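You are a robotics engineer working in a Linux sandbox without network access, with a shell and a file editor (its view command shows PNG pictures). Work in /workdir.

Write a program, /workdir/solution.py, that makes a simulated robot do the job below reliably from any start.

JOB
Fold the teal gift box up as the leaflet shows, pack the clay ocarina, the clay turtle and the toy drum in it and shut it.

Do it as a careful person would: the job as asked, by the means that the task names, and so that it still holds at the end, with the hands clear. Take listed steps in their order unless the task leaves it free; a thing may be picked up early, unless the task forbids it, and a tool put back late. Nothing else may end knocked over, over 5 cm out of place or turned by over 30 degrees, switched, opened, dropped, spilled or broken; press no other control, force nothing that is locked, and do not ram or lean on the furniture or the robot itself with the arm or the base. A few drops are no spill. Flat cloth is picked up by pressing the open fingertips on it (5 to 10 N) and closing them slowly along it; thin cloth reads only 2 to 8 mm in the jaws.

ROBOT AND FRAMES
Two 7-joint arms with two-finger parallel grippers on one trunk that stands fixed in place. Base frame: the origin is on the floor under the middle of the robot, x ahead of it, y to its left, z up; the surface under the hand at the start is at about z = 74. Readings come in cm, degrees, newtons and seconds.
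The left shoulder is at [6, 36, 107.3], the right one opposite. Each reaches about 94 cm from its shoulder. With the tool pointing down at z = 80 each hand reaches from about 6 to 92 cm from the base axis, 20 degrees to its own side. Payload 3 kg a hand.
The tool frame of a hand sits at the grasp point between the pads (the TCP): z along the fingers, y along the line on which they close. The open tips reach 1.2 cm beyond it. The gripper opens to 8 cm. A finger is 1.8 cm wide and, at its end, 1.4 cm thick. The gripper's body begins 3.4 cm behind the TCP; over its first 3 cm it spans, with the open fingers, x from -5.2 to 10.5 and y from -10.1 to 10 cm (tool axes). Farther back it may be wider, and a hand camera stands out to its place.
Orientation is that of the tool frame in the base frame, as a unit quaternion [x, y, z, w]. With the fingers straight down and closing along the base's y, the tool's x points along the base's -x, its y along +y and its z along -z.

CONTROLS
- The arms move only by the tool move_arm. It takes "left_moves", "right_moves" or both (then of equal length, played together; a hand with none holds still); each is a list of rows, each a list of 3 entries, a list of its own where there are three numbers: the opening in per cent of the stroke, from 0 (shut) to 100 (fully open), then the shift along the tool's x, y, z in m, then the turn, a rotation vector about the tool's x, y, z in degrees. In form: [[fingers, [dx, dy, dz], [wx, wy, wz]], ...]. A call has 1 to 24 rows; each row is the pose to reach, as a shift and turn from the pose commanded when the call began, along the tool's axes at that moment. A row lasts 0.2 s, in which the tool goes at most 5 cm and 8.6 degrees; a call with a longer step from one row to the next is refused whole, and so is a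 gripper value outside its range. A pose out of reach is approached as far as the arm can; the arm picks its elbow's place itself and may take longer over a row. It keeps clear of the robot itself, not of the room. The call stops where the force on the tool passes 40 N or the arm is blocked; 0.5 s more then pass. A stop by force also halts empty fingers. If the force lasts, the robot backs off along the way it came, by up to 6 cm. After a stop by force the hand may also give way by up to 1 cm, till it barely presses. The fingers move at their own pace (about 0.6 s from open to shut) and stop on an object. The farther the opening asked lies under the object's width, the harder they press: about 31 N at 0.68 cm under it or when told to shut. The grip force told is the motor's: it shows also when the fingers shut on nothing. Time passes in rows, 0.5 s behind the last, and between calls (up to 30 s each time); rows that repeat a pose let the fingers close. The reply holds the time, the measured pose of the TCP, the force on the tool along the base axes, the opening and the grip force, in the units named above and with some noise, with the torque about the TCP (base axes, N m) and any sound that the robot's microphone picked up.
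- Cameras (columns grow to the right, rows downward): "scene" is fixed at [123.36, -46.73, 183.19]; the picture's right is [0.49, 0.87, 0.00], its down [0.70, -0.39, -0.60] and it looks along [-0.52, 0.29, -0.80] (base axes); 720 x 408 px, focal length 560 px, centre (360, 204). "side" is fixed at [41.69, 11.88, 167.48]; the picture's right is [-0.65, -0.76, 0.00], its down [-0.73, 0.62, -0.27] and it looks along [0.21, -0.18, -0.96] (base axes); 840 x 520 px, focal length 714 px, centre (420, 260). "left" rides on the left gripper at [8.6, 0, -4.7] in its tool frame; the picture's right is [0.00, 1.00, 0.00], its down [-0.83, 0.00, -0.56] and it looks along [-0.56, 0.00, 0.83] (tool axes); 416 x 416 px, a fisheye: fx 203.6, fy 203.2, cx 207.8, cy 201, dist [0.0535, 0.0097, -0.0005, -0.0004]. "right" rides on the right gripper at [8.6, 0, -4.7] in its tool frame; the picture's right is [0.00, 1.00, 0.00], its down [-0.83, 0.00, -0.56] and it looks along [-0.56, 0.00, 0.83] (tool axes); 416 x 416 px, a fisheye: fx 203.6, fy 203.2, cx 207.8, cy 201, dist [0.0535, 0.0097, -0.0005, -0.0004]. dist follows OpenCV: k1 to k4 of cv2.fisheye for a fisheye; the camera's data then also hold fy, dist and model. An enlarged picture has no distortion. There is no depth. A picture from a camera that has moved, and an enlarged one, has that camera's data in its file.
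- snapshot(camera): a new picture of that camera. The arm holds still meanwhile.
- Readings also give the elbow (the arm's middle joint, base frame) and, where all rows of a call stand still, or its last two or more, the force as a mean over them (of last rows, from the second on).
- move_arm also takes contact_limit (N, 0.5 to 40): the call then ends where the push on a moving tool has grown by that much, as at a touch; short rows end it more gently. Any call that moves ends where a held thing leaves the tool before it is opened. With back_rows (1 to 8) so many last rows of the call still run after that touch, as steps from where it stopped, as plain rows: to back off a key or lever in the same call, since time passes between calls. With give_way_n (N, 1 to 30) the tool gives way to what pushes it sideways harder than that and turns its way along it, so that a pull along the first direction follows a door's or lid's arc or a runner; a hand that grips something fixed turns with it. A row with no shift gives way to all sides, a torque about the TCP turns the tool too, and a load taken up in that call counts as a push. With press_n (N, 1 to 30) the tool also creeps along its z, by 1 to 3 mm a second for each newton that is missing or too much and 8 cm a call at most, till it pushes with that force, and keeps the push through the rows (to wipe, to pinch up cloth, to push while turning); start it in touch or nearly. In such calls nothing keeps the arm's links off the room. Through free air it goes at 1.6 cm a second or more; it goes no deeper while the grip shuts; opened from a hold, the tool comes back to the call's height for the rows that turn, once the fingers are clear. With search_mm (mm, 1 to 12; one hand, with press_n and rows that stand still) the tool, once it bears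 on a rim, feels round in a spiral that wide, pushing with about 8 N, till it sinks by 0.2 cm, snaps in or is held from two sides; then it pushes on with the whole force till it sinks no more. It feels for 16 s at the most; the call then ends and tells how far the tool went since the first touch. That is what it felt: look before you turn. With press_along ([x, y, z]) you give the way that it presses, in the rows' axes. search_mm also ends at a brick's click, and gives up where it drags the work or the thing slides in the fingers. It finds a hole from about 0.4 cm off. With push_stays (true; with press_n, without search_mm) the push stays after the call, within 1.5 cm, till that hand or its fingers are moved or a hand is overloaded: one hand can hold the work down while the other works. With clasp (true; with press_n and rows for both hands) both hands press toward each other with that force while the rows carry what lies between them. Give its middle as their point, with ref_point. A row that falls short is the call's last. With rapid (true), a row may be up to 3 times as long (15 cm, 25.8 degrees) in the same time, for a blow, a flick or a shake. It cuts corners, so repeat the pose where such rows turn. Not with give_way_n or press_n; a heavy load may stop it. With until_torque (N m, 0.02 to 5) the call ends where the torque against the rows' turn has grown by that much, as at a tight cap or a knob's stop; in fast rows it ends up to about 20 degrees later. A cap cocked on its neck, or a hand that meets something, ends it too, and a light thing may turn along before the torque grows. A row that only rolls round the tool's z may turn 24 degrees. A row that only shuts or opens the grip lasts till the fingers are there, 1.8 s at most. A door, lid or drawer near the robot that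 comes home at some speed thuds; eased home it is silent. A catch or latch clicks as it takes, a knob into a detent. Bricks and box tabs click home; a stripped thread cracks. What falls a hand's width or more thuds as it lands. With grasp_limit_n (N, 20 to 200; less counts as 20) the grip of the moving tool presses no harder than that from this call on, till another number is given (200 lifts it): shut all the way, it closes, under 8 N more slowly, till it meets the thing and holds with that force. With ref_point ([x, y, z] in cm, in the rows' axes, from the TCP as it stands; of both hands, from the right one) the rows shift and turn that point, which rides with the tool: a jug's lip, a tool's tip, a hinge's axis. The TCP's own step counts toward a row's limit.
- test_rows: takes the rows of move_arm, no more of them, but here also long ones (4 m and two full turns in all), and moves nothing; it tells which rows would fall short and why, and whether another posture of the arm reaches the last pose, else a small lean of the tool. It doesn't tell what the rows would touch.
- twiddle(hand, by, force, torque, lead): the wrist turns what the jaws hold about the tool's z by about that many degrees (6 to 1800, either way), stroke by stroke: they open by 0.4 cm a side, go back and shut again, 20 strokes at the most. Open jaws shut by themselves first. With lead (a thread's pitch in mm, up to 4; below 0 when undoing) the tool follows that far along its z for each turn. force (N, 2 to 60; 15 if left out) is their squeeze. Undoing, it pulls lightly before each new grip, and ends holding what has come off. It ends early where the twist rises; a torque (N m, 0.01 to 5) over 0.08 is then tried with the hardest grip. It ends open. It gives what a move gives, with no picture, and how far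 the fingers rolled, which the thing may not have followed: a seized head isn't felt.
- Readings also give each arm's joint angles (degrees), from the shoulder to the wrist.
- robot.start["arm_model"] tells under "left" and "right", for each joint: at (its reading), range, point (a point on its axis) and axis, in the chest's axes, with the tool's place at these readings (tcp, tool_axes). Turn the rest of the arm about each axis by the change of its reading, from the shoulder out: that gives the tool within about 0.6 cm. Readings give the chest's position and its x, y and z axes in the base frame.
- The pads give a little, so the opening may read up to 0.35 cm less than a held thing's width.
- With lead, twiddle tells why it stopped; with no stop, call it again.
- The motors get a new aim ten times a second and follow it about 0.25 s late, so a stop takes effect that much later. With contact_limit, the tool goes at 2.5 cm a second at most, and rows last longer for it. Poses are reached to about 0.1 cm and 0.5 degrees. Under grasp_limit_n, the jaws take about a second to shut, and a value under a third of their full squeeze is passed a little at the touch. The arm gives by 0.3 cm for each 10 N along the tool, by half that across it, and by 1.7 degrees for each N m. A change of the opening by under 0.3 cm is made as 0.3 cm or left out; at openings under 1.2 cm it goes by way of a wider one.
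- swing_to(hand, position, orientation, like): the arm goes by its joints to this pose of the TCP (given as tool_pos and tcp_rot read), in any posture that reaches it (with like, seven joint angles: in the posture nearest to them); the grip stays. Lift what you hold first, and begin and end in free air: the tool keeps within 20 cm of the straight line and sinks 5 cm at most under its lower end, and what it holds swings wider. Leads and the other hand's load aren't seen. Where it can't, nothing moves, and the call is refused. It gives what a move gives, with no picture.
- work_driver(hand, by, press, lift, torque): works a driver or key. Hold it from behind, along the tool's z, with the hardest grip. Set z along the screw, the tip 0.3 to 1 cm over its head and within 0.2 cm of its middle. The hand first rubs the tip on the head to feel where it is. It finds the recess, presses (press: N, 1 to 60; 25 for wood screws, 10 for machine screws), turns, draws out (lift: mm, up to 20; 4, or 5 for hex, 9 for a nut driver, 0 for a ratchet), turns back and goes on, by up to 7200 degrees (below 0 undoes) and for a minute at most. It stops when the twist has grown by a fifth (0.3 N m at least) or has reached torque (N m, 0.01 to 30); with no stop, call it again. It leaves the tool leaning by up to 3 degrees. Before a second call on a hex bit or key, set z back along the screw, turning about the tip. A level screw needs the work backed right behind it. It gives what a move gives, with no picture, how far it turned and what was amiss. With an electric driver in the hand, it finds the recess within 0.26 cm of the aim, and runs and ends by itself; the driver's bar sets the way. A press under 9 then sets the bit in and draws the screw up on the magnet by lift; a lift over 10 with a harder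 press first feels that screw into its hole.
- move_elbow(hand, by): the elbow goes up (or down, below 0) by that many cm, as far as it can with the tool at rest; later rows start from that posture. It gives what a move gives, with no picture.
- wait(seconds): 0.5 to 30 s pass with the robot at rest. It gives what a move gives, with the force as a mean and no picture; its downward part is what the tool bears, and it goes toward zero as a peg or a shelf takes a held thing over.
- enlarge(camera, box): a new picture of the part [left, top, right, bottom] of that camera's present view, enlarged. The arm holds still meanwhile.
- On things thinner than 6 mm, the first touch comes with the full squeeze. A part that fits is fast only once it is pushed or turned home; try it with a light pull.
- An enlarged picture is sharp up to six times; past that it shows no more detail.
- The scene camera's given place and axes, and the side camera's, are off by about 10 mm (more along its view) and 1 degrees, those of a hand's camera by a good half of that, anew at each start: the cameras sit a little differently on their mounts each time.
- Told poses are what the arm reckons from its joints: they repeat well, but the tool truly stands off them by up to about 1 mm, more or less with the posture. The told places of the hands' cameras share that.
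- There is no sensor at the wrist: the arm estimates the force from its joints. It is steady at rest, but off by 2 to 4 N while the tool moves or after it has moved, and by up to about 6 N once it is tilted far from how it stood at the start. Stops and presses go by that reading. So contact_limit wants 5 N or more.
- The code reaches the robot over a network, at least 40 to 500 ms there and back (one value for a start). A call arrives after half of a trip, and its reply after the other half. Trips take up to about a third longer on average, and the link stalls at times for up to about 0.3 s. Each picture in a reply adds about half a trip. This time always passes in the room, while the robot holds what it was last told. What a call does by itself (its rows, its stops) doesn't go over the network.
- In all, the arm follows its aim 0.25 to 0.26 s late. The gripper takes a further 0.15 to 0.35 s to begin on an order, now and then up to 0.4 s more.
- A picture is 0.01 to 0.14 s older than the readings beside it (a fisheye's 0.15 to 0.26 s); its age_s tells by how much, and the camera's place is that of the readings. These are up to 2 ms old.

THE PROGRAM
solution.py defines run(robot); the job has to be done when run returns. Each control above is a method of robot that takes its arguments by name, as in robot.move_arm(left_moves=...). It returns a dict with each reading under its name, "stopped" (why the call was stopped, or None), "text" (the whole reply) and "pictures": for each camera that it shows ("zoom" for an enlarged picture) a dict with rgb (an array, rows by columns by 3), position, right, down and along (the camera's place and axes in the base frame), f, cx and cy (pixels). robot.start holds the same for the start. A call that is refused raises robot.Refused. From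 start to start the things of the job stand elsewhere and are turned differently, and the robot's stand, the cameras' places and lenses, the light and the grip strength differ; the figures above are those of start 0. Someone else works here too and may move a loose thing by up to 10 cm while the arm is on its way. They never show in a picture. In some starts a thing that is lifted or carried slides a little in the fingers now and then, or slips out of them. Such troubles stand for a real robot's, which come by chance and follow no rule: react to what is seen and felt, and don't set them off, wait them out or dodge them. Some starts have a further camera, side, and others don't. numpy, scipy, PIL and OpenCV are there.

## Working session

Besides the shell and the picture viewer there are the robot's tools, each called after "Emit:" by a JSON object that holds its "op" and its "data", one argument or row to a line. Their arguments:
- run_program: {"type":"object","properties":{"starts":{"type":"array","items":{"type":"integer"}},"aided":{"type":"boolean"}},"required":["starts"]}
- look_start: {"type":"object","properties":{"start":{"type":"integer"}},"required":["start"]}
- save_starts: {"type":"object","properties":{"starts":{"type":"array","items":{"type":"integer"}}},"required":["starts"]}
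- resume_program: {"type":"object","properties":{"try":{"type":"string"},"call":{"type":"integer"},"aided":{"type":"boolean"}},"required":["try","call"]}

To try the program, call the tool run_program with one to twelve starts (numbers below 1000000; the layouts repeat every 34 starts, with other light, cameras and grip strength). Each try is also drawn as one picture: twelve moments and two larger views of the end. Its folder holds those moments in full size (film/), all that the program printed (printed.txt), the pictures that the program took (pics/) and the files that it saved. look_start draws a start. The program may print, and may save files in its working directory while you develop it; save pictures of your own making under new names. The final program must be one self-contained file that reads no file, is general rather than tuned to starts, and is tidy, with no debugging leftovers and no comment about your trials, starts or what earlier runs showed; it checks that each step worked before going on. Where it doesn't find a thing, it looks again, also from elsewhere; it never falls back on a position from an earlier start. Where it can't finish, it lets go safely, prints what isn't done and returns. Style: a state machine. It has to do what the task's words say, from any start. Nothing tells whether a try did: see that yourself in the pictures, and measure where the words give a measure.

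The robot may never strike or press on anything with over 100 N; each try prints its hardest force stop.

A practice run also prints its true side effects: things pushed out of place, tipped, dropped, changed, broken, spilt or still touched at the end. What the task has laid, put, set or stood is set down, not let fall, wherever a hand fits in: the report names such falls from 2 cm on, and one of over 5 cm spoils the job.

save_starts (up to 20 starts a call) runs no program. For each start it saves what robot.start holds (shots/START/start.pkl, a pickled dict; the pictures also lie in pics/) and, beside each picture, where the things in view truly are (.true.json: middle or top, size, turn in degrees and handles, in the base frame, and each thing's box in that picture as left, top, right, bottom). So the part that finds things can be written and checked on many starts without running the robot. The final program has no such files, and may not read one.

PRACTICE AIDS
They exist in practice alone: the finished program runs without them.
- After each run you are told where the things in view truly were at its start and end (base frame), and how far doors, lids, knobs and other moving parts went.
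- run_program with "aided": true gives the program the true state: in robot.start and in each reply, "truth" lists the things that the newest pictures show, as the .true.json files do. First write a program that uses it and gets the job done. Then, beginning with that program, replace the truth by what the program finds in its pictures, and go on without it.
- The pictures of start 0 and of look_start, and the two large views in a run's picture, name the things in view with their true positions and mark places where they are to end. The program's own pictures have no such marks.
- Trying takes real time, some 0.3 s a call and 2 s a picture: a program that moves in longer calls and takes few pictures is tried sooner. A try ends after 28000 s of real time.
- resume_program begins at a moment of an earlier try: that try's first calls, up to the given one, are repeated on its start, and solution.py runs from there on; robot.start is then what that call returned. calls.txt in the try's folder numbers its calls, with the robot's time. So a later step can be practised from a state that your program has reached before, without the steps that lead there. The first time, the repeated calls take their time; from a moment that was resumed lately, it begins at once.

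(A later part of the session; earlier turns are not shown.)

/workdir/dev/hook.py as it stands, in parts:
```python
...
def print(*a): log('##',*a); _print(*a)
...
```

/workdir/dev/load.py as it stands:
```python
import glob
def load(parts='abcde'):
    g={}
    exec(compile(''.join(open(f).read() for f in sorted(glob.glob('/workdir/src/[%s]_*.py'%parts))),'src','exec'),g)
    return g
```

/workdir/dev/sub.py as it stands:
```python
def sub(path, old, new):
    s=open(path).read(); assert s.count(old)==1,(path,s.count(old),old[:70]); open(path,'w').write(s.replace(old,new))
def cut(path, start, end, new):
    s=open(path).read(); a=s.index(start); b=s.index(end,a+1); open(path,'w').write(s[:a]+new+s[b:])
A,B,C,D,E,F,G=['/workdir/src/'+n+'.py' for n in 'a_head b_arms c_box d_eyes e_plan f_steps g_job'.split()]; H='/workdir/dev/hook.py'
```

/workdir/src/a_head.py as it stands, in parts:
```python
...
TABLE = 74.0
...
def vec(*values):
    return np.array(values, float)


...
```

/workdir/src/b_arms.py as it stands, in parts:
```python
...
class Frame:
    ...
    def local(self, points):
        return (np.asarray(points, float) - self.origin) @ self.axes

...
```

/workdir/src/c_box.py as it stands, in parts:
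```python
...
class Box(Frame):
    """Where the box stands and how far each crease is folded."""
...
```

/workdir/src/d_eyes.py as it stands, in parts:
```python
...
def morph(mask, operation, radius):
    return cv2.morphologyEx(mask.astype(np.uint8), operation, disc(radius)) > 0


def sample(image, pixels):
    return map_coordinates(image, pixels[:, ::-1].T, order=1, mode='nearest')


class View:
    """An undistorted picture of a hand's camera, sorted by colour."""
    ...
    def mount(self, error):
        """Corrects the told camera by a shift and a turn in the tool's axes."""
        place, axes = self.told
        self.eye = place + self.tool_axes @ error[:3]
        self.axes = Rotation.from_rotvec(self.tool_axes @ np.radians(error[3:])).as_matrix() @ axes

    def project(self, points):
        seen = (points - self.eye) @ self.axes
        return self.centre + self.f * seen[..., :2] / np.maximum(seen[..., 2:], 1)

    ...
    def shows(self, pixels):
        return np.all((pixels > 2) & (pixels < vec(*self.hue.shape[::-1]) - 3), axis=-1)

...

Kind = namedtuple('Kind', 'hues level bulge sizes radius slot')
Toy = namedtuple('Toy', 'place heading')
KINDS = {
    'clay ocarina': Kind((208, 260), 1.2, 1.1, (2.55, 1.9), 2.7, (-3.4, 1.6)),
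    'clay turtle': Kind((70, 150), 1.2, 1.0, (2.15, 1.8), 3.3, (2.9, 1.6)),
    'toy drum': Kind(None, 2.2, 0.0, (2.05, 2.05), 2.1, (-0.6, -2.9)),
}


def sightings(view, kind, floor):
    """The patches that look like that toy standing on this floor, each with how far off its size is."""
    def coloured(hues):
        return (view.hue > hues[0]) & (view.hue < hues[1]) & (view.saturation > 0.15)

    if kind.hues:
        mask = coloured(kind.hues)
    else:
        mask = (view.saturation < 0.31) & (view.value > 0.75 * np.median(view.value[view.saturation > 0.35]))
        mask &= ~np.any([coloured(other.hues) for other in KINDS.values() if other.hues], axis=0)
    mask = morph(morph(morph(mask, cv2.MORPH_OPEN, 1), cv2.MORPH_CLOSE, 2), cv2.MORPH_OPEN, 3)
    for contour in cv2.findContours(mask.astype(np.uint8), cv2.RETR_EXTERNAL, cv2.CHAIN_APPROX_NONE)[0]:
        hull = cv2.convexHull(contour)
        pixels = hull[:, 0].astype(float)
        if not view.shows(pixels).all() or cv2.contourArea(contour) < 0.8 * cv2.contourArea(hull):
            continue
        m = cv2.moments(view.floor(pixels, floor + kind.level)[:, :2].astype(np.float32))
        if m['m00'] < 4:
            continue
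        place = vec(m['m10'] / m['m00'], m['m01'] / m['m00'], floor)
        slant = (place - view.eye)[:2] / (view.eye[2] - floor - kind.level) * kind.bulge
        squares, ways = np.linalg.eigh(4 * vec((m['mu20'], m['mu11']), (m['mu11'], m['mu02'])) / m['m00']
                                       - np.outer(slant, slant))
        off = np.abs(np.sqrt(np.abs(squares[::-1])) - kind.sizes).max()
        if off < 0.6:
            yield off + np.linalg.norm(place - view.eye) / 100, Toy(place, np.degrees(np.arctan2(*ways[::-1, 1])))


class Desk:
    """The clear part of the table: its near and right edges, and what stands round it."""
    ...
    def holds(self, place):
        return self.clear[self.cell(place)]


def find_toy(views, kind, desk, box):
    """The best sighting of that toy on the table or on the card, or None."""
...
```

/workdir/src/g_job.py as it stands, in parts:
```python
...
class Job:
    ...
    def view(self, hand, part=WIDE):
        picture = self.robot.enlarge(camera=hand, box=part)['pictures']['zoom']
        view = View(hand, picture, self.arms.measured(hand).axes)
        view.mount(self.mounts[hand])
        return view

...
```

View /workdir/v/o.png

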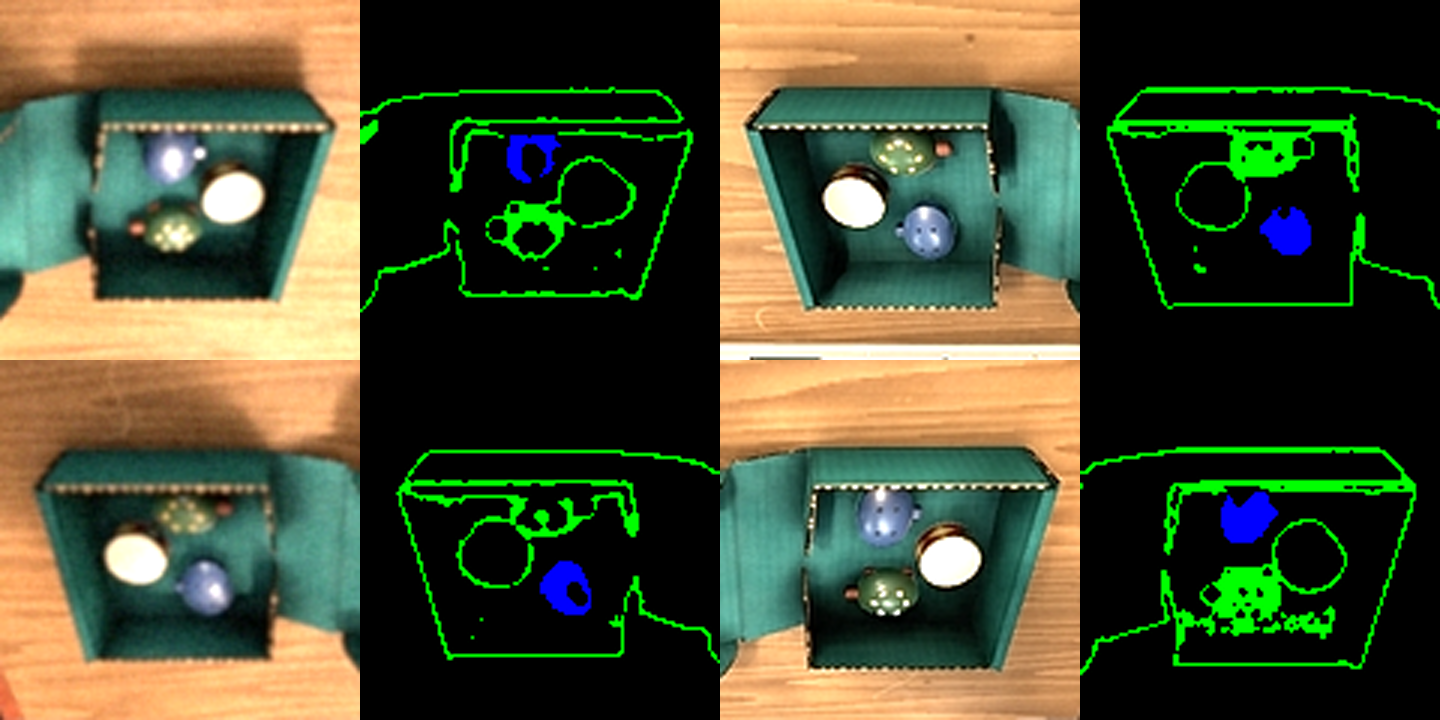

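```bash
cd /workdir && head -c 700 runs/065_start63/calls.txt; echo; sed -n '30,32p' runs/065_start63/calls.txt | cut -c1-400; echo; cut -c1-170 runs/065_start38/log.txt | grep -v -E "views_from|rise/|resync|^FULL|swing" | sed -n '/STATE pack/,/STATE shut/p' | head -44; echo; grep -B8 -A8 "^FULL" runs/065_start63/log.txt | grep -v ^FULL | cut -c1-220; grep "^FULL" runs/065_start63/log.txt | cut -c400-1200
```

```text
1 2.0 s move_arm
2 3.2 s swing_to
3 3.3 s enlarge
4 3.5 s enlarge
5 7.6 s move_arm
6 7.7 s enlarge
7 7.9 s enlarge
8 11.7 s move_arm
9 13.1 s swing_to
10 13.2 s enlarge
11 13.3 s enlarge
12 19.8 s move_arm
13 20.6 s move_arm
14 22.2 s move_arm
15 23.8 s move_arm
16 29.2 s move_arm
17 30.6 s move_arm
18 31.8 s move_arm
19 33.1 s move_arm
20 34.7 s move_arm
21 34.9 s enlarge
22 35.1 s enlarge
23 38.2 s move_arm
24 41.0 s move_arm
25 42.5 s move_arm
26 43.8 s move_arm
27 46.6 s move_arm
28 48.2 s move_arm
29 51.1 s move_arm
30 51.9 s move_arm
31 53.8 s move_arm
32 54.5 s move_arm
33 55.3 s move_arm
34 59.5 s move_arm
35 60.9 s move_arm
36 64.5 s move_arm
37 69.7 s move_arm
38 73.1 s move_arm
39
30 51.9 s move_arm
31 53.8 s move_arm
32 54.5 s move_arm

STATE pack call 297 t701
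  298 t704 stand_aside/send  R(-24.09 12.77 34.98|2 -2 1|8.0) 
  299 t708 pick_up/send  L(14.75 -16.29 8.01|-1 1 1|7.3) 
  301 t711 pick_up/send  L(17.44 -19.07 3.21|-0 -0 1|7.3) 
  302 t713 touch/send  L(18.73 -20.37 1.11|-1 -1 0|7.3) 
  303 t716 grip/send  L(18.70 -20.36 1.12|-1 -2 0|4.5) 
  304 t720 lay_in/send  L(-3.41 1.51 9.05|1 -1 0|4.5) 
  305 t722 lay_in/send  L(-3.47 1.53 2.25|-1 -1 1|4.5) 
  306 t724 touch/send*  L(-3.44 1.48 2.16|-1 -0 1|4.5) 
  307 t726 lay_in/send  L(-3.45 1.48 2.16|-1 -0 2|5.4) 
  308 t727 lay_in/send  L(-3.44 1.49 8.16|-0 1 0|5.4) 
LOOK 312 (61.3 -12.1 88.9) mis 0.043 cpu 0.1 err -0.17 0.02 -0.1 bw=25/26 l=1/-0 f=48/48 lw=94/89 rw=91/90
TOYS tur(15.3 -4.7)e0.1 dru(14.4 9.6)e0.1 oca(-5.0 1.7)e0.2
STATE pack call 312 t731
  313 t734 stand_aside/send  R(-24.06 12.78 34.96|0 -2 1|8.0) 
  314 t738 pick_up/send  L(-4.99 1.64 9.79|-0 0 1|7.3) 
  316 t741 pick_up/send  L(-4.96 1.68 4.72|4 2 21|7.1) box -0.3 0.0 t0 rs=92
  317 t742 touch/send*  L(-4.86 1.71 4.60|0 -1 1|7.1) box -0.4 0.1 t0 rbe=88
## Trouble with pack: the fingers met something beside the clay ocarina
  318 t744 free/send  L(-4.84 1.74 7.67|-0 -1 -0|7.1) box -0.4 0.1 t0 
  319 t745 free/send  R(-24.05 12.78 37.99|-1 -2 -0|8.0) box -0.4 0.1 t0 
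LOOK 323 (61.2 -12.3 88.9) mis 0.043 cpu 0.1 err -0.19 0.02 -0.1 bw=27/27 l=0/-0 f=47/48 lw=94/89 rw=92/90
TOYS tur(15.5 -4.8)e0.1 dru(14.6 9.6)e0.1 oca(-4.9 1.7)e0.2
STATE pack call 323 t749
  324 t752 stand_aside/send  R(-23.88 12.74 34.97|0 -1 -1|8.0) 
  325 t756 pick_up/send  L(-5.00 1.68 9.76|0 1 2|7.2) 
  327 t758 pick_up/send  L(-4.90 1.69 3.52|-1 -1 2|7.2) 
  328 t760 touch/send*  L(-4.89 1.66 3.13|1 -1 5|7.2) 
## Trouble with pack: the fingers met something beside the clay ocarina
  329 t762 free/send  L(-4.82 1.73 6.10|-1 -0 -0|7.2) 
  330 t763 free/send  R(-23.92 12.74 37.98|-1 -2 -1|8.0) 
LOOK 335 (61.2 -12.3 88.8) mis 0.048 cpu 0.1 err -0.21 0.07 -0.2 bw=26/27 l=0/-0 f=48/48 lw=94/89 rw=91/90
TOYS tur(15.5 -4.8)e0.1 dru(14.6 9.5)e0.1 oca(-5.0 1.6)e0.2
STATE pack call 335 t768
  336 t771 stand_aside/send  R(-23.90 12.61 34.98|-1 -2 -1|8.0) 
  337 t775 pick_up/send  L(-4.88 1.65 9.67|-0 -0 1|7.2) 
  339 t778 pick_up/send  L(-4.85 1.73 3.45|-1 -1 1|7.2) 
  340 t780 touch/send*  L(-4.83 1.69 0.83|-0 -0 3|7.2) box -0.7 0.9 t0 
  341 t783 grip/send  L(-4.85 1.78 0.83|-2 -2 0|4.5) box -0.7 0.9 t0 
  342 t785 lay_in/send  L(-3.37 1.66 7.47|-2 -1 1|4.5) box -0.7 0.9 t0 
  343 t787 lay_in/send  L(-3.45 1.56 2.33|-1 -0 -1|4.5) box -0.7 0.9 t0 
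  344 t790 touch/send*  L(-3.44 1.55 0.85|-0 -0 1|4.5) box -0.7 0.9 t0 
  345 t792 lay_in/send  L(-3.45 1.55 0.86|-1 -0 1|5.4) box -0.7 0.9 t0 
  346 t793 lay_in/send  L(-3.48 1.61 6.78|-1 -1 -1|5.4) box -0.7 0.9 t0 

  146 t312 tuck_front/send  R(-3.02 -18.07 7.11|-0 1 -1|4.6) 
  147 t318 tuck_front/send  R(-3.10 -6.56 5.74|-1 -0 1|4.6) rfe=90 fw=90 lfe=90 wt=78 iw=8
  148 t321 tuck_front/send  R(-3.09 -6.41 1.12|-1 3 3|4.3) wt=98 iw=53
  149 t325 seat_tabs/send  R(-3.08 -7.00 1.21|1 -1 2|1.9) box 0.0 -0.6 t1 rbe=77 lbe=78 wt=81 iw=86
  150 t326 grip/send  R(-3.21 -7.20 1.25|-1 -7 2|0.9) box -0.1 -0.3 t1 rbe=81 lbe=80 wt=70 iw=110
  151 t328 seat_tabs/send  R(-3.19 -7.15 1.19|-2 -7 2|0.9) box -0.1 -0.3 t1 
  152 t330 touch/send*  R(-3.18 -7.18 0.99|-1 1 1|0.9) box -0.1 -0.3 t0 
  153 t331 press/send  R(-3.17 -7.20 0.99|-4 9 20|0.9) box -0.1 -0.3 t0 
  154 t332 press/send*  R(-3.18 -7.23 0.99|-1 1 0|2.0) box 0.0 -0.3 t0 iw=105
  155 t335 tuck_front/send  R(-3.05 -12.49 12.01|1 2 -0|4.6) box 0.0 -0.3 t0 
  156 t336 tuck_front/send  L(-0.28 7.03 7.79|-0 0 -1|5.0) box 0.0 -0.3 t0 
     resync left 0.19 0.9
  157 t337 rise/send  L(1.82 6.92 15.98|0 0 -4|5.0) R(-5.13 -12.44 20.18|-1 2 -0|4.6) box 0.0 -0.3 t0 
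  158 t340 views_from/send  L(14.99 11.42 28.06|-0 1 -2|8.0) R(-14.92 11.48 27.80|1 2 -1|8.0) box 0.0 -0.3 t0 
LOOK 160 (55.6 -12.1 91.5) mis 0.032 cpu 0.3 err -0.17 -0.05 0.5 ls=93/92 rs=94/92 fw=90/90 wt=82/70 iw=91/105
TOYS oca(15.3 -26.8)e0.5 tur(24.6 -14.2)e0.7 dru(22.1 -2.5)e0.2
0.015]\nright_contact_force: [-1.1, -1.1, 0.4]\nright_torque: [0.02, 0.04, 0.05]\nright_opening: 2.02\nright_grasp_force: 0.0\nright_joint angles: [5.1, 39.5, 13.9, 113.8, -15.2, 27.6, -62.1]\nright_elbow: [32.0, -31.7, 126.61]\nright joints allow a turn about the tool's z of: [220.0, -170.0]\nchest position: [0.0, -0.03, 107.29]\nchest axes: [[1.0, 0.0, 0.0], [0.0, 1.0, 0.0], [0.0, 0.0, 1.0]]\nstops so far: 1, the hardest at 40 N\nstopped in row 1 (right hand): the force on the tool passed its limit at 40 N (the readings are from after the stop); the commanded pose is now the measured one"
```

```bash
cd /workdir/dev && python3 - <<'EOF'
import pickle,numpy as np
for s in (63,67,61,68):
    import glob
    f=sorted(glob.glob('/workdir/runs/065_start%d/look*.pkl'%s))[0]
    t=pickle.load(open(f,'rb'))['truth']['leaflet']; print(t)
    d=pickle.load(open(sorted(glob.glob('/workdir/runs/065_start%d/ck*.pkl'%s))[0],'rb'))['desk']
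    o=d['obstacles']; o=o[o[:,2]==75]; o=o[(o[:,1]>0)&(o[:,1]<t['centre'][1])&(abs(o[:,0]-t['centre'][0])<26)]
    print(' '.join('%.0f,%.0f'%(x,y-0.5) for x,y,_ in o[::2]))
EOF
```

```text
{'name': 'leaflet', 'centre': [66.9, 27.7, 87.3], 'size': [42.0, 19.3, 26.5], 'yaw': 1.0, 'tilt': 0, 'foot_top_z': [74.0, 100.5]}
44,26 45,26 46,21 48,18 52,18 54,18 58,18 60,18 64,18 66,19 70,19 72,19 76,19 78,19 82,19 84,20 88,20 90,22 92,26
{'name': 'leaflet', 'centre': [68.6, 23.1, 87.3], 'size': [42.0, 19.3, 26.5], 'yaw': 2.0, 'tilt': 0, 'foot_top_z': [74.0, 100.5]}
47,20 48,19 48,16 52,14 54,14 58,14 60,14 64,14 66,14 70,14 72,14 76,14 78,14 82,15 84,14 88,14 90,16 92,19 94,22
{'name': 'leaflet', 'centre': [56.2, 19.8, 87.3], 'size': [42.0, 19.3, 26.5], 'yaw': 0.0, 'tilt': 0, 'foot_top_z': [74.0, 100.5]}
32,18 32,17 34,13 38,12 40,12 44,12 46,12 50,12 52,12 56,12 58,12 62,12 64,11 68,12 70,12 74,12 76,12 78,16 78,18
{'name': 'leaflet', 'centre': [56.7, 23.9, 87.3], 'size': [42.0, 19.3, 26.5], 'yaw': 1.0, 'tilt': 0, 'foot_top_z': [74.0, 100.5]}
32,22 34,20 35,16 38,15 41,15 44,15 47,16 50,15 53,15 56,16 59,16 62,16 65,16 68,16 71,16 74,16 77,16 78,20 79,22
```

View /workdir/runs/065_start67/film/07_513s.png

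```text
The path /workdir/runs/065_start67/film/07_513s.png does not exist. Please provide a valid path.
```

```bash
cd /workdir && ls runs/065_start67/film; cut -c1-150 runs/065_start67/log.txt | grep -v -E "resync|^FULL" | sed -n '/LOOK 2[12][0-9].*bw=2/,/LOOK 250/p' | tail -32
```

```text
00_0s.png
01_33s.png
02_70s.png
03_94s.png
04_126s.png
05_190s.png
06_242s.png
07_344s.png
08_429s.png
09_529s.png
10_727s.png
11_784s.png
LOOK 223 (61.5 -4.1 90.1) mis 0.030 cpu 0.3 err -0.29 0.15 0.1 bw=26/26 l=1/-0 f=50/48 lw=0/0 rw=1/0
TOYS oca(13.2 -22.5)e0.3 tur(12.6 -8.0)e0.6 dru(-26.5 -40.6)e54.9
STATE back wall call 223 t477
STATE wings call 223 t477
  224 t479 swing right [-9.5, -6.8, 28.7, 131.3, 4.2, 55.0, -73.5] [-17.8, -7.7, 37.0, 131.6, 5.4, 54.8, -73.8] 
  225 t483 hold_lid/send  R(-4.69 19.54 1.50|1 1 1|4.0) box -0.3 0.7 t21 
  226 t483 hold/send  R(-4.74 19.54 1.15|-0 1 -0|4.0) box -0.3 0.8 t23 
  227 t485 touch/send*  R(-4.63 19.60 0.44|0 2 1|4.0) box -0.3 0.9 t26 
  228 t486 press/send  R(-4.62 19.58 0.39|-3 7 22|3.9) box -0.3 0.9 t26 
  229 t490 fold_wing/send  L(14.83 20.23 3.88|0 -0 1|0.0) box -0.3 0.9 t26 
  230 t492 fold_wing/send  L(14.90 20.24 4.00|0 -1 0|0.0) box -0.3 0.9 t26 
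  231 t494 lift_edge/send  L(13.78 20.22 1.52|1 -1 2|0.0) box -0.3 0.9 t26 
  232 t496 touch/send  L(13.63 20.22 0.33|1 -1 2|0.0) box -0.3 0.9 t26 
  233 t498 touch/send*  L(13.60 20.29 0.04|-1 -1 0|0.0) box -0.3 0.9 t26 
  234 t499 lift_edge/send  L(13.51 20.08 0.04|-0 -0 1|0.0) box -0.3 0.9 t26 
  235 t501 touch/send*  L(12.72 20.17 0.05|-0 -1 -1|0.0) box -0.3 0.9 t26 
  236 t502 lift_edge/send  L(12.67 20.16 0.04|6 -2 0|0.0) box -0.3 0.9 t26 
  237 t503 lift_edge/send  L(12.63 20.18 0.04|9 0 1|0.0) box -0.3 0.9 t26 
  238 t507 lift_edge/send  L(11.32 20.18 2.81|10 2 3|0.0) box -0.3 0.9 t26 lw=46
  239 t508 lift_edge/send  L(13.61 20.15 2.00|-1 -1 0|0.0) box -0.3 0.9 t26 lw=19
  240 t512 push_over/send  L(12.07 20.24 0.26|0 -1 0|0.0) box -0.3 0.9 t26 
  241 t517 push_over/send  L(5.65 20.16 2.16|4 -1 1|0.0) box -0.3 0.9 t26 lw=140
  242 t519 push_over/send  L(4.91 20.15 0.64|2 -0 7|0.0) box -0.3 0.9 t26 lw=172
  243 t521 push_over/send  L(8.83 20.23 3.12|-2 -1 -0|0.0) box -0.3 0.9 t26 lw=89
  244 t524 fold_wing/send  L(17.97 13.96 15.91|-1 -1 -1|0.0) box -0.3 0.9 t26 
  245 t528 release_lid/send  R(-4.74 13.00 13.08|1 2 0|4.0) box -0.3 0.1 t0 
  246 t529 rise/send  L(18.74 13.99 18.80|-0 1 0|0.0) R(-5.54 12.91 15.97|1 2 0|4.0) box -0.3 0.1 t0 
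  247 t531 views_from/send  L(15.00 8.76 27.89|0 -0 0|8.0) R(-15.08 8.76 27.94|1 0 -1|8.0) box -0.3 0.1 t0 
  248 t533 swing right [-19.7, -7.7, 38.6, 131.6, 6.0, 54.5, -74.9] [-0.1, -6.4, 19.6, 131.7, 2.7, 54.2, -72.3] 
LOOK 250 (61.5 -4.2 90.4) mis 0.031 cpu 0.2 err -0.22 0.15 0.4 bw=25/26 l=1/-0 f=50/48 lw=92/89 rw=1/0
```

```bash
cd /workdir && grep -E "^TOYS" runs/065_start67/log.txt | awk '{print $4,$5,$6,$7}' | cut -c1-70 | tr '\n' ';' | cut -c1-1200; echo; cd dev && python3 - <<'EOF'
import pickle,glob,sys
from load import load
globals().update(load('abcdefg'))
d=pickle.load(open('/workdir/runs/065_start67/look223.pkl','rb')); ims=[]
print(d['truth']['toy drum']['centre'])
for r in d['views']:
    v=View(r['hand'],r['picture'],r['axes']); v.mount(r['mount']); im=cv2.resize(r['picture']['rgb'],None,fx=1.5,fy=1.5)
    for s,t in sightings(v,KINDS['toy drum'],TABLE):
        print(r['hand'],s,t); cv2.circle(im,tuple((v.project(t.place+vec(0,0,2.2))*1.5).astype(int).tolist()),22,(255,0,0),1)
    m=(v.saturation < 0.31) & (v.value > 0.75 * np.median(v.value[v.saturation > 0.35]))
    p=v.project(vec(*d['truth']['toy drum']['centre'])+vec(0,0,1.1))[None]; print(sample(v.saturation,p),sample(v.value,p),np.median(v.value[v.saturation > 0.35]))
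    ims.append(im)
cv2.imwrite('/workdir/v/o.png',np.hstack(ims)[:,:,::-1])
EOF
```

```text
tur(17.7 -11.6)e0.5 dru(17.4 -3.4)e0.1;tur(23.7 -11.8)e0.5 dru(21.6 -4.0)e0.1;tur(23.6 -11.7)e0.5 dru(21.6 -3.9)e0.2;tur(23.7 -11.4)e0.5 dru(21.7 -3.7)e0.2;tur(23.8 -11.3)e0.5 dru(21.7 -3.6)e0.1;tur(23.5 -11.5)e0.5 dru(21.5 -3.8)e0.1;tur(23.6 -11.3)e0.5 dru(21.4 -3.6)e0.1;tur(23.5 -11.2)e0.5 dru(21.4 -3.6)e0.1;tur(22.8 -11.0)e0.6 dru(20.7 -3.4)e0.1;tur(22.7 -11.1)e0.5 dru(20.6 -3.5)e0.1;tur(12.2 -8.7)e0.6 dru(10.6 -1.0)e0.1;tur(12.6 -8.2)e0.6 dru(10.9 -0.5)e0.1;tur(12.6 -8.0)e0.6 dru(-26.5 -40.6)e54.9;tur(12.6 -8.0)e0.6 dru?(-26.6 -40.5)e54.9;tur(12.6 -8.1)e0.7 dru?(-26.7 -40.4)e54.9;dru?(-26.7 -40.3)e54.9 oca(-5.3 1.0)e0.2;dru(12.7 0.8)e0.3 oca(-2.8 1.8)e0.2;oca(-2.5 1.7)e0.4 tur(3.0 1.7)e0.3;tur(3.0 1.6)e0.3 dru(0.5 -3.2)e0.2;tur(3.0 1.6)e0.3 dru(0.4 -3.2)e0.1;tur?(2.8 2.3)e0.5 dru(10.5 11.7)e18.1;

[61.7, 6.6, 75.1]
left 1.0602728049993284 Toy(place=array([102.1960306 , -30.48947744,  74.        ]), heading=np.float64(136.29881937216675))
left 1.2897150402847353 Toy(place=array([ 93.17778556, -30.30787092,  74.        ]), heading=np.float64(148.33839836942514))
[0.06187003] [0.8416182] 0.4164906
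[0.13160355] [0.4515136] 0.5713638
```

View /workdir/v/o.png

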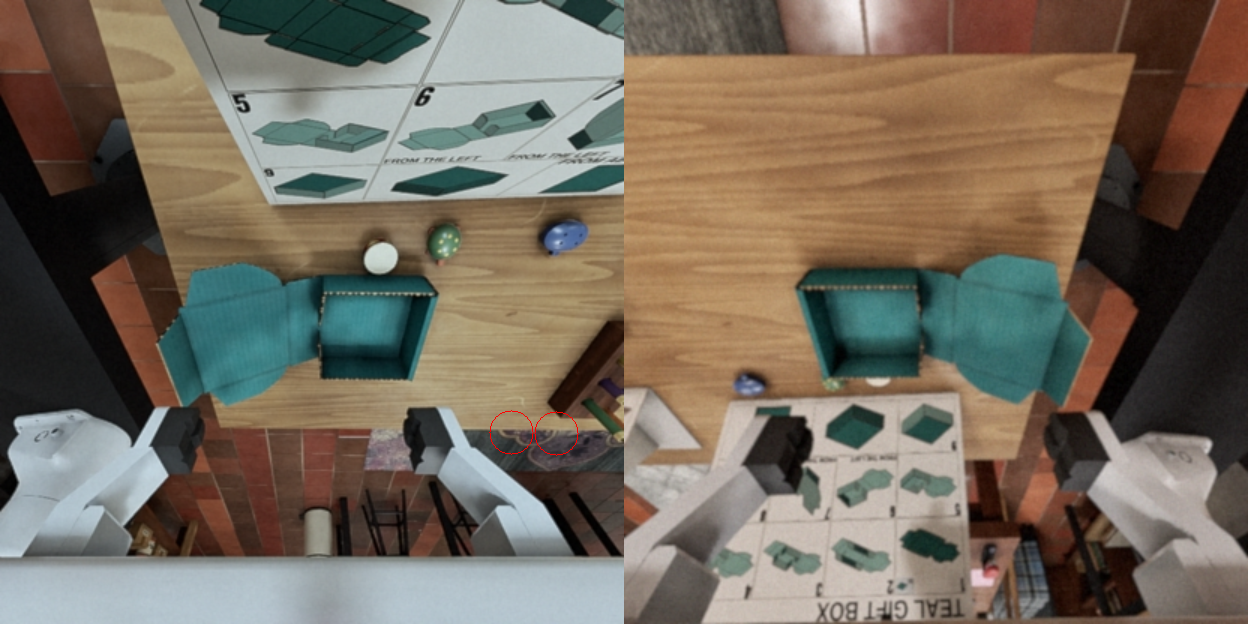

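```bash
cd /workdir/dev && cat > v15.py <<'EOF'
# toy detection over all saved looks
import pickle,glob,sys,collections
from multiprocessing import Pool
from load import load
globals().update(load('abcdefg'))
def one(f):
    r=f.rsplit('/',1)[0]; cks=sorted(glob.glob(r+'/ck*.pkl'))
    if not cks: return []
    desk=Desk.__new__(Desk); desk.__dict__.update(pickle.load(open(cks[0],'rb'))['desk'])
    d=pickle.load(open(f,'rb')); t=d['true_folds']; V=[]
    if t.get('back wall',0)>60 or 'teal gift box' not in d['truth']: return []
    for r in d['views']:
        v=View(r['hand'],r['picture'],r['axes']); v.mount(r['mount']); V.append(v)
    tb=d['truth']['teal gift box']; b=Box(*tb['centre'][:2],tb['yaw'],t); out=[]
    for n,k in KINDS.items():
        if n not in d['truth']: continue
        p=vec(*d['truth'][n]['centre']); where='tray' if np.abs(b.local(p)[:2]).max()<7 else 'table'
        toy=find_toy(V,k,desk,b); e=np.linalg.norm((toy.place-p)[:2]) if toy else None
        out.append((n,where,'miss' if e is None else 'false' if e>1.5 else 'hit',e,f[14:]))
    return out
if __name__=='__main__':
    R=sum(Pool(8).map(one,sorted(glob.glob('/workdir/runs/0[56]*/look*.pkl'))),[])
    G=collections.defaultdict(list)
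    for n,w,k,e,f in R: G[n,w,k].append((e,f))
    for key in sorted(G):
        g=G[key]; print(*key,len(g),'mean %.2f max %.2f'%(np.mean([e for e,_ in g]),max(e for e,_ in g)) if key[2]=='hit' else ' '.join(f.replace('_start','s').replace('look','').replace('.pkl','') for _,f in g[:9]))
EOF
nproc; time python3 v15.py
```

```text
2
clay ocarina table hit 151 mean 0.36 max 0.68
clay ocarina table miss 69 050s60/186 057s60/199 057s60/221 057s60/243 057s60/266 057s60/289 057s60/312 057s60/335 057s60/345
clay ocarina tray hit 56 mean 0.31 max 0.92
clay ocarina tray miss 5 060s45/363 060s45/383 065s61/312 065s61/350 067s61/362
clay turtle table hit 220 mean 0.51 max 0.90
clay turtle table miss 18 057s60/266 057s60/289 057s60/312 057s60/335 060s45/020 060s45/043 060s45/069 060s45/087 060s45/105
clay turtle tray hit 40 mean 0.53 max 0.84
clay turtle tray miss 3 065s61/330 065s61/350 065s61/359
toy drum table false 1 065s67/223
toy drum table hit 232 mean 0.14 max 0.41
toy drum table miss 17 050s60/186 057s60/199 057s60/221 057s60/243 057s60/266 057s60/289 057s60/312 057s60/335 057s60/345
toy drum tray hit 31 mean 0.14 max 0.28
real	0m8.045s
user	0m12.588s
sys	0m3.006s
```

```bash
cd /workdir/dev && cat > v16.py <<'EOF'
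# crops round the true toy with its mask: v16.py NAME RUN/lookNNN ...
import pickle,glob,sys
from load import load
globals().update(load('abcdefg'))
tiles=[]
for a in sys.argv[1:]:
    n,f=a.split(':'); n=[k for k in KINDS if n in k][0]; kind=KINDS[n]
    d=pickle.load(open('/workdir/runs/%s_start%s/look%s.pkl'%(f[:3],*f[4:].split('/')),'rb')); ims=[]
    for r in d['views']:
        v=View(r['hand'],r['picture'],r['axes']); v.mount(r['mount'])
        c=v.project(vec(*d['truth'][n]['centre'])); im=r['picture']['rgb']
        if kind.hues: m=(v.hue>kind.hues[0])&(v.hue<kind.hues[1])&(v.saturation>0.15)
        else: m=(v.saturation < 0.31) & (v.value > 0.75 * np.median(v.value[v.saturation > 0.35]))
        for x in (im,np.dstack([m.astype(np.uint8)*255]*3)):
            ims.append(cv2.resize(cv2.getRectSubPix(x,(50,50),tuple(c.tolist())),(150,150),interpolation=cv2.INTER_NEAREST))
    t=np.hstack(ims); cv2.putText(t,a,(2,12),0,0.45,(255,0,0),1); tiles.append(t)
if len(tiles)%2: tiles.append(tiles[0]*0)
cv2.imwrite('/workdir/v/o.png',np.vstack([np.hstack(tiles[i:i+2]) for i in range(0,len(tiles),2)])[:,:,::-1])
EOF
sed -i 's/g\[:9\]/g[::max(1,len(g)\/\/12)]/' v15.py; python3 v15.py | grep -E "miss|false"; python3 v16.py oca:050s60/186 oca:057s60/199 oca:060s45/363 tur:057s60/266 tur:060s45/020 tur:065s61/330 drum:065s67/223 drum:050s60/186 drum:057s60/243 drum:065s67/250
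```

```text
clay ocarina table miss 69 050s60/186 057s60/289 058s60/235 060s41/166 060s45/069 060s45/196 060s45/291 065s38/077 065s38/158 065s40/154 065s61/103 065s61/178 065s67/019 065s67/122
clay ocarina tray miss 5 060s45/363 060s45/383 065s61/312 065s61/350 067s61/362
clay turtle table miss 18 057s60/266 057s60/289 057s60/312 057s60/335 060s45/020 060s45/043 060s45/069 060s45/087 060s45/105 060s45/125 060s45/139 060s45/210 065s57/069 065s61/221 065s61/250 065s61/279 065s61/297 065s61/312
clay turtle tray miss 3 065s61/330 065s61/350 065s61/359
toy drum table false 1 065s67/223
toy drum table miss 17 050s60/186 057s60/199 057s60/221 057s60/243 057s60/266 057s60/289 057s60/312 057s60/335 057s60/345 058s60/206 058s60/235 059s60/198 059s60/212 065s50/164 065s67/250 065s67/276 065s67/292
```

View /workdir/v/o.png

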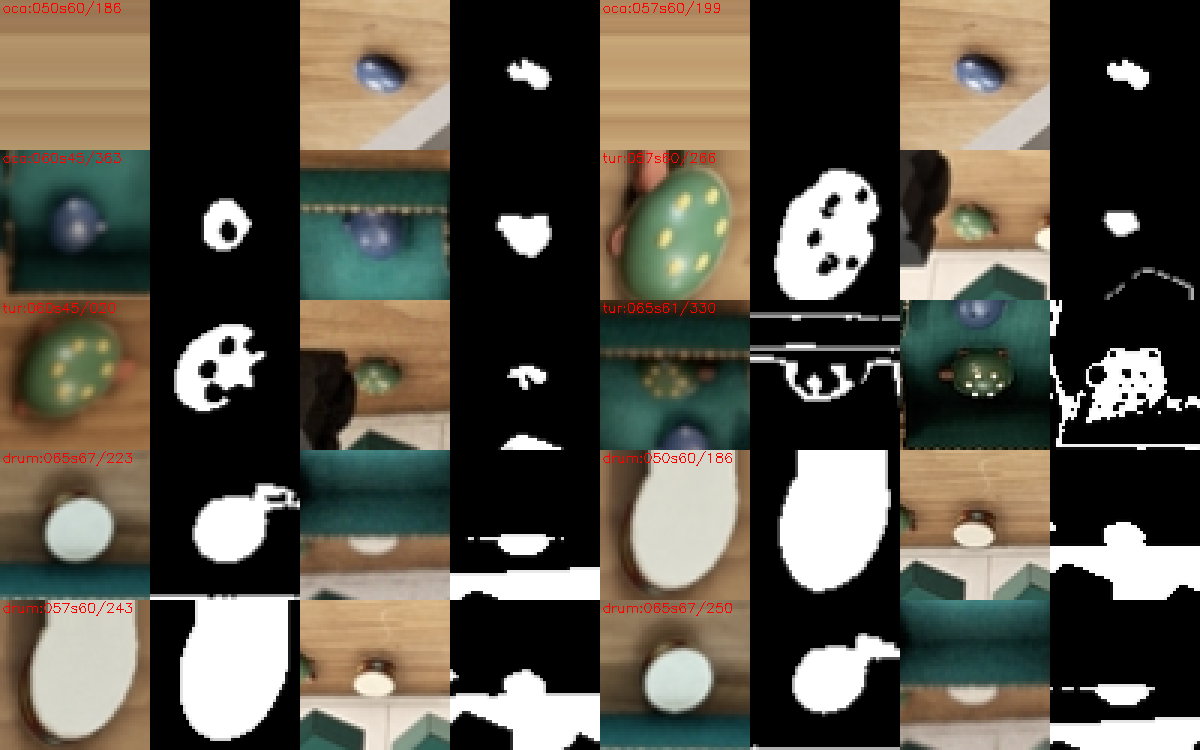

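```bash
cd /workdir && PYTHONPATH=dev python3 - <<'EOF'
from sub import *
cut(D,"Kind = namedtuple(","        hull = cv2.convexHull(contour)",'''Kind = namedtuple('Kind', 'hues level bulge sizes radius slot')
Toy = namedtuple('Toy', 'place heading')
KINDS = {
    'clay ocarina': Kind(((208, 260), (198, 260)), 1.2, 1.1, (2.55, 1.9), 2.7, (-3.4, 1.6)),
    'clay turtle': Kind(((70, 150), (54, 140)), 1.2, 1.0, (2.15, 1.8), 3.3, (2.9, 1.6)),
    'toy drum': Kind(None, 2.2, 0.0, (2.05, 2.05), 2.1, (-0.6, -2.9)),
}


def toy_masks(view, kind):
    """The pixels of that toy's colour, by more than one measure, since the light tints it. The drum's head is white."""
    def coloured(low, high):
        return (view.hue > low) & (view.hue < high) & (view.saturation > 0.15) & (view.value > 0.2 * usual)

    usual = np.median(view.value[view.saturation > 0.35])
    if kind.hues:
        return [coloured(*hues) for hues in kind.hues]
    clay = np.any([coloured(*other.hues[0]) for other in KINDS.values() if other.hues], axis=0)
    return [(view.saturation < 0.31) & (view.value > bright * usual) & ~clay for bright in (0.75, 1.25)]


def patches(mask):
    """The outlines of the mask's solid patches."""
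    mask = morph(morph(mask, cv2.MORPH_OPEN, 1), cv2.MORPH_CLOSE, 2)
    mask = morph(binary_fill_holes(mask), cv2.MORPH_OPEN, 3) if FILL else morph(mask, cv2.MORPH_OPEN, 3)
    return cv2.findContours(mask.astype(np.uint8), cv2.RETR_EXTERNAL, cv2.CHAIN_APPROX_NONE)[0]

FILL = True

def sightings(view, kind, floor):
    """The patches that look like that toy standing on this floor, each with how far off its size is."""
    for contour in [contour for mask in toy_masks(view, kind) for contour in patches(mask)]:
''')
EOF
cd dev; cat > v15.py <<'EOF'
# toy detection over all saved looks
import pickle,glob,sys,collections
from multiprocessing import Pool
from load import load
GL=load('abcdefg'); exec(sys.argv[1] if sys.argv[1:] else '',GL); globals().update(GL)
def one(f):
    r=f.rsplit('/',1)[0]; cks=sorted(glob.glob(r+'/ck*.pkl'))
    if not cks: return []
    desk=Desk.__new__(Desk); desk.__dict__.update(pickle.load(open(cks[0],'rb'))['desk'])
    d=pickle.load(open(f,'rb')); t=d.get('true_folds',{}); V=[]; close='views' not in d
    if close and d['n']<20 or t.get('back wall',0)>60 or 'teal gift box' not in d['truth']: return []
    for r in d.get('views',[d]):
        v=View(r['hand'],r['picture'],r['axes']); v.mount(r['mount']); V.append(v)
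    tb=d['truth']['teal gift box']; b=Box(*tb['centre'][:2],tb['yaw'],t); out=[]
    for n,k in KINDS.items():
        if n not in d['truth']: continue
        p=vec(*d['truth'][n]['centre']); where='close' if close else 'tray' if np.abs(b.local(p)[:2]).max()<7 else 'table'
        for v in V:
            for s,c in sightings(v,k,TABLE):
                if desk.holds(c.place) and np.linalg.norm((c.place-p)[:2])>1.5: out.append((n,'any','ghost',0,f[14:]+'(%.0f,%.0f)'%tuple(b.local(c.place)[:2])))
        if not any(v.shows(v.project(p+vec((3,3,0),(-3,3,0),(3,-3,0),(-3,-3,0)))).all() and np.linalg.norm(v.eye-p)<(25 if close else 48) for v in V): continue
        toy=find_toy(V,k,desk,b); e=np.linalg.norm((toy.place-p)[:2]) if toy else None
        out.append((n,where,'miss' if e is None else 'false' if e>1.5 else 'hit',e,f[14:]))
    return out
if __name__=='__main__':
    R=sum(Pool(2).map(one,sorted(glob.glob('/workdir/runs/0[5-9]*/look*.pkl')+glob.glob('/workdir/runs/0[5-9]*/view*.pkl'))),[])
    G=collections.defaultdict(list)
    for n,w,k,e,f in R: G[n,w,k].append((e,f))
    for key in sorted(G):
        g=G[key]; print(*key,len(g),'mean %.2f max %.2f'%(np.mean([e for e,_ in g]),max(e for e,_ in g)) if key[2]=='hit' else ' '.join(f.replace('_start','s').replace('look','').replace('.pkl','') for _,f in g[::max(1,len(g)//6)]))
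EOF
python3 v15.py; echo; python3 v15.py FILL=False
```

```text
clay ocarina close hit 16 mean 0.29 max 0.45
clay ocarina table hit 119 mean 0.34 max 0.53
clay ocarina table miss 14 065s61/020 065s61/067 065s61/103 065s61/139 065s61/168 065s61/205 065s61/250
clay ocarina tray hit 61 mean 0.31 max 0.59
clay turtle close hit 14 mean 0.49 max 0.74
clay turtle table hit 222 mean 0.51 max 0.76
clay turtle tray hit 43 mean 0.54 max 0.99
toy drum any ghost 30 051s36/305(-6,-11) 060s41/319(9,10) 065s38/350(-21,-36) 065s40/213(7,9) 065s63/294(-23,-34) 065s67/326(-6,-21)
toy drum close hit 12 mean 0.15 max 0.32
toy drum table hit 229 mean 0.14 max 0.50
toy drum table miss 1 065s67/250
toy drum tray hit 31 mean 0.14 max 0.24

clay ocarina close hit 16 mean 0.29 max 0.45
clay ocarina table hit 119 mean 0.35 max 0.53
clay ocarina table miss 14 065s61/020 065s61/067 065s61/103 065s61/139 065s61/168 065s61/205 065s61/250
clay ocarina tray hit 61 mean 0.32 max 0.74
clay turtle close hit 14 mean 0.49 max 0.75
clay turtle table hit 222 mean 0.51 max 0.76
clay turtle tray hit 43 mean 0.55 max 0.99
toy drum any ghost 37 051s36/305(-6,-11) 060s41/345(9,10) 065s40/023(12,1) 065s50/128(7,9) 065s67/223(-26,-41) 065s67/326(-6,-21) 065s67/351(11,11)
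toy drum close hit 12 mean 0.15 max 0.32
toy drum table false 1 065s67/250
toy drum table hit 229 mean 0.14 max 0.50
toy drum tray hit 31 mean 0.14 max 0.24
```

```bash
cd /workdir/dev && cat > v17.py <<'EOF'
import pickle,glob,sys
from load import load
globals().update(load('abcdefg'))
tiles=[]; kind=KINDS['toy drum']
for f in sorted(glob.glob('/workdir/runs/0[5-9]*/look*.pkl')):
    r=f.rsplit('/',1)[0]; cks=sorted(glob.glob(r+'/ck*.pkl'))
    if not cks: continue
    desk=Desk.__new__(Desk); desk.__dict__.update(pickle.load(open(cks[0],'rb'))['desk'])
    d=pickle.load(open(f,'rb'))
    if d['true_folds'].get('back wall',0)>60 or 'toy drum' not in d['truth']: continue
    p=vec(*d['truth']['toy drum']['centre'])
    for r in d['views']:
        v=View(r['hand'],r['picture'],r['axes']); v.mount(r['mount'])
        for s,c in sightings(v,kind,TABLE):
            if desk.holds(c.place) and np.linalg.norm((c.place-p)[:2])>1.5:
                px=v.project(c.place+vec(0,0,2.2)); t=cv2.resize(cv2.getRectSubPix(r['picture']['rgb'],(50,50),tuple(px.tolist())),(150,150),interpolation=cv2.INTER_NEAREST)
                cv2.putText(t,'%s %.2f'%(f[-14:-4].replace('look',''),s),(2,12),0,0.45,(255,0,0),1); tiles.append(t)
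tiles=tiles[:32]; tiles+=[tiles[0]*0]*(-len(tiles)%8)
cv2.imwrite('/workdir/v/p.png',np.vstack([np.hstack(tiles[i:i+8]) for i in range(0,len(tiles),8)])[:,:,::-1])
EOF
python3 v17.py; sed -i 's/^        if kind.hues: m=.*/        m=toy_masks(v,kind)[1]/; /^        else: m=/d' v16.py; python3 v16.py oca:065s61/020 drum:065s67/250; python3 -c "
import cv2,numpy as np
cv2.imwrite('/workdir/v/o.png',np.vstack([cv2.imread('/workdir/v/p.png'),cv2.imread('/workdir/v/o.png')]))"
```

```text
(no output)
```

View /workdir/v/o.png

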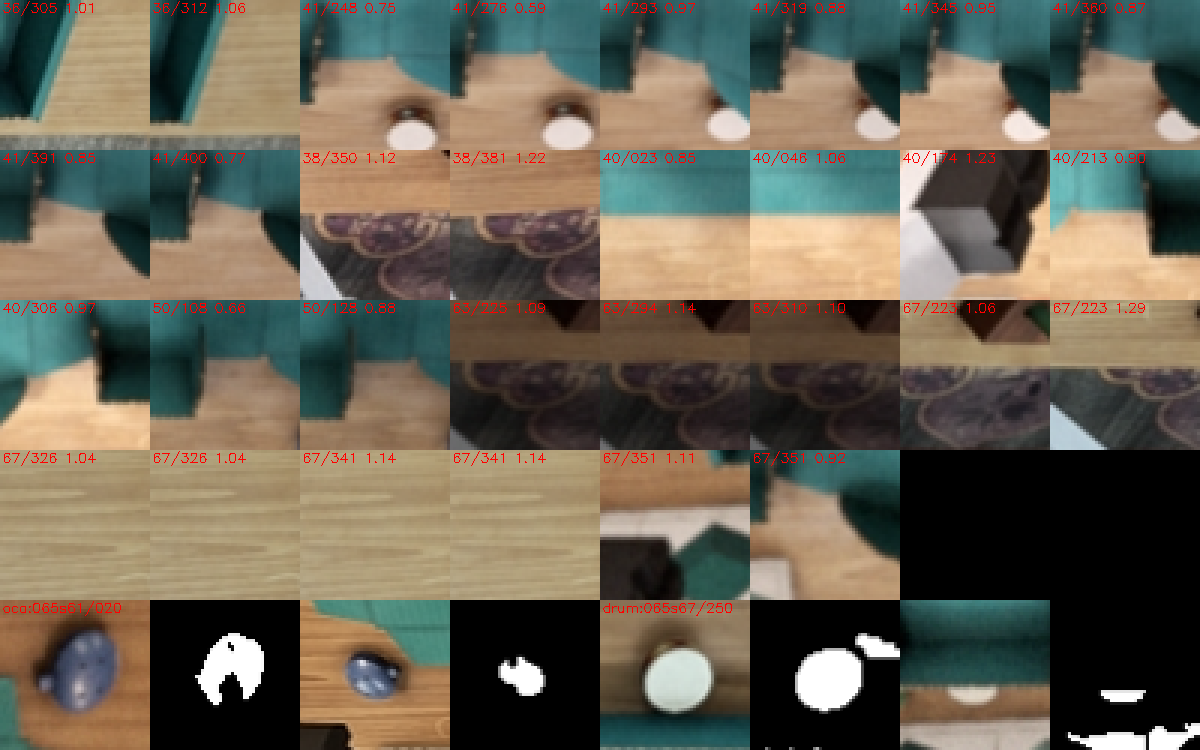

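```bash
cd /workdir && PYTHONPATH=dev python3 - <<'EOF'
from sub import *
cut(D,"def toy_masks(view, kind):","        m = cv2.moments(",'''def toy_masks(view, kind):
    """The pixels of that toy's colour, by more than one measure, since the light tints it. The drum's head is white."""
    def coloured(low, high):
        return (view.hue > low) & (view.hue < high) & (view.saturation > 0.15) & (view.value > 0.2 * usual)

    usual = np.median(view.value[view.saturation > 0.35])
    if kind.hues:
        return [coloured(*hues) for hues in kind.hues]
    clay = np.any([coloured(*other.hues[0]) for other in KINDS.values() if other.hues], axis=0)
    return [(view.saturation < pale) & (view.value > 0.75 * usual) & ~clay for pale in (0.31, 0.2)]


def patches(mask):
    """The outlines of the mask's solid patches."""
    mask = morph(binary_fill_holes(morph(morph(mask, cv2.MORPH_OPEN, 1), cv2.MORPH_CLOSE, 2)), cv2.MORPH_OPEN, 3)
    return cv2.findContours(mask.astype(np.uint8), cv2.RETR_EXTERNAL, cv2.CHAIN_APPROX_NONE)[0]


def whiteness(view, outline):
    """How many times whiter a patch is than what lies round it."""
    middle, white = outline.mean(axis=0), view.rgb.min(axis=2)
    inside, outside = (np.median(sample(white, middle + scale * (outline - middle))) for scale in (0.6, 1.5))
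    return inside / max(outside, 1)


def sightings(view, kind, floor):
    """The patches that look like that toy standing on this floor, each with how far off its size is."""
    for contour in [contour for mask in toy_masks(view, kind) for contour in patches(mask)]:
        hull = cv2.convexHull(contour)
        pixels = hull[:, 0].astype(float)
        if not view.shows(pixels).all() or cv2.contourArea(contour) < 0.8 * cv2.contourArea(hull):
            continue
''')
sub(D,"        if off < 0.6:","        if off < 0.6 and (kind.hues or whiteness(view, contour[:, 0].astype(float)) > WH):")
sub(D,"(198, 260)","(198, 310)")
EOF
cd dev; for w in 1.25 1.6; do python3 v15.py WH=$w; echo; done
```

```text
clay ocarina close hit 16 mean 0.29 max 0.45
clay ocarina table hit 119 mean 0.34 max 0.55
clay ocarina table miss 14 065s61/020 065s61/067 065s61/103 065s61/139 065s61/168 065s61/205 065s61/250
clay ocarina tray hit 61 mean 0.31 max 0.59
clay turtle close hit 14 mean 0.49 max 0.74
clay turtle table hit 222 mean 0.51 max 0.76
clay turtle tray hit 43 mean 0.54 max 0.99
toy drum any ghost 10 060s41/248(8,11) 065s40/068(35,-2) 065s40/129(35,-2) 065s40/174(34,4) 065s40/213(7,9) 065s40/306(8,9) 065s50/108(7,9) 065s50/128(7,9) 065s57/227(32,17) 065s57/287(32,18)
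toy drum close hit 12 mean 0.15 max 0.32
toy drum table hit 230 mean 0.14 max 0.30
toy drum tray hit 31 mean 0.16 max 0.36

clay ocarina close hit 16 mean 0.29 max 0.45
clay ocarina table hit 119 mean 0.34 max 0.55
clay ocarina table miss 14 065s61/020 065s61/067 065s61/103 065s61/139 065s61/168 065s61/205 065s61/250
clay ocarina tray hit 61 mean 0.31 max 0.59
clay turtle close hit 14 mean 0.49 max 0.74
clay turtle table hit 222 mean 0.51 max 0.76
clay turtle tray hit 43 mean 0.54 max 0.99
toy drum any ghost 3 065s40/306(8,9) 065s50/108(7,9) 065s50/128(7,9)
toy drum close hit 12 mean 0.15 max 0.32
toy drum table hit 230 mean 0.14 max 0.30
toy drum tray hit 31 mean 0.16 max 0.36
```

```bash
cd /workdir && PYTHONPATH=dev python3 - <<'EOF'
from sub import *
sub(D,'''    inside, outside = (np.median(sample(white, middle + scale * (outline - middle))) for scale in (0.6, 1.5))
''','''    inside, outside = (np.percentile(sample(white, middle + scale * (outline - middle)), 70) for scale in (0.6, 1.5))
''')
sub(D,"> WH)","> 1.4)")
sub(D,"((208, 260), (198, 310))","((208, 260, 0.15), (198, 330, 0.06))")
sub(D,"((70, 150), (54, 140))","((70, 150, 0.15), (54, 140, 0.15))")
sub(D,'''    def coloured(low, high):
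        return (view.hue > low) & (view.hue < high) & (view.saturation > 0.15) &''','''    def coloured(low, high, least):
        return (view.hue > low) & (view.hue < high) & (view.saturation > least) &''')
EOF
cd dev; python3 v15.py
```

```text
clay ocarina close hit 16 mean 0.29 max 0.45
clay ocarina table hit 133 mean 0.31 max 0.53
clay ocarina tray hit 61 mean 0.30 max 0.51
clay turtle close hit 14 mean 0.49 max 0.74
clay turtle table hit 222 mean 0.51 max 0.76
clay turtle tray hit 43 mean 0.54 max 0.99
toy drum close hit 12 mean 0.15 max 0.32
toy drum table hit 230 mean 0.14 max 0.30
toy drum tray hit 31 mean 0.16 max 0.36
```

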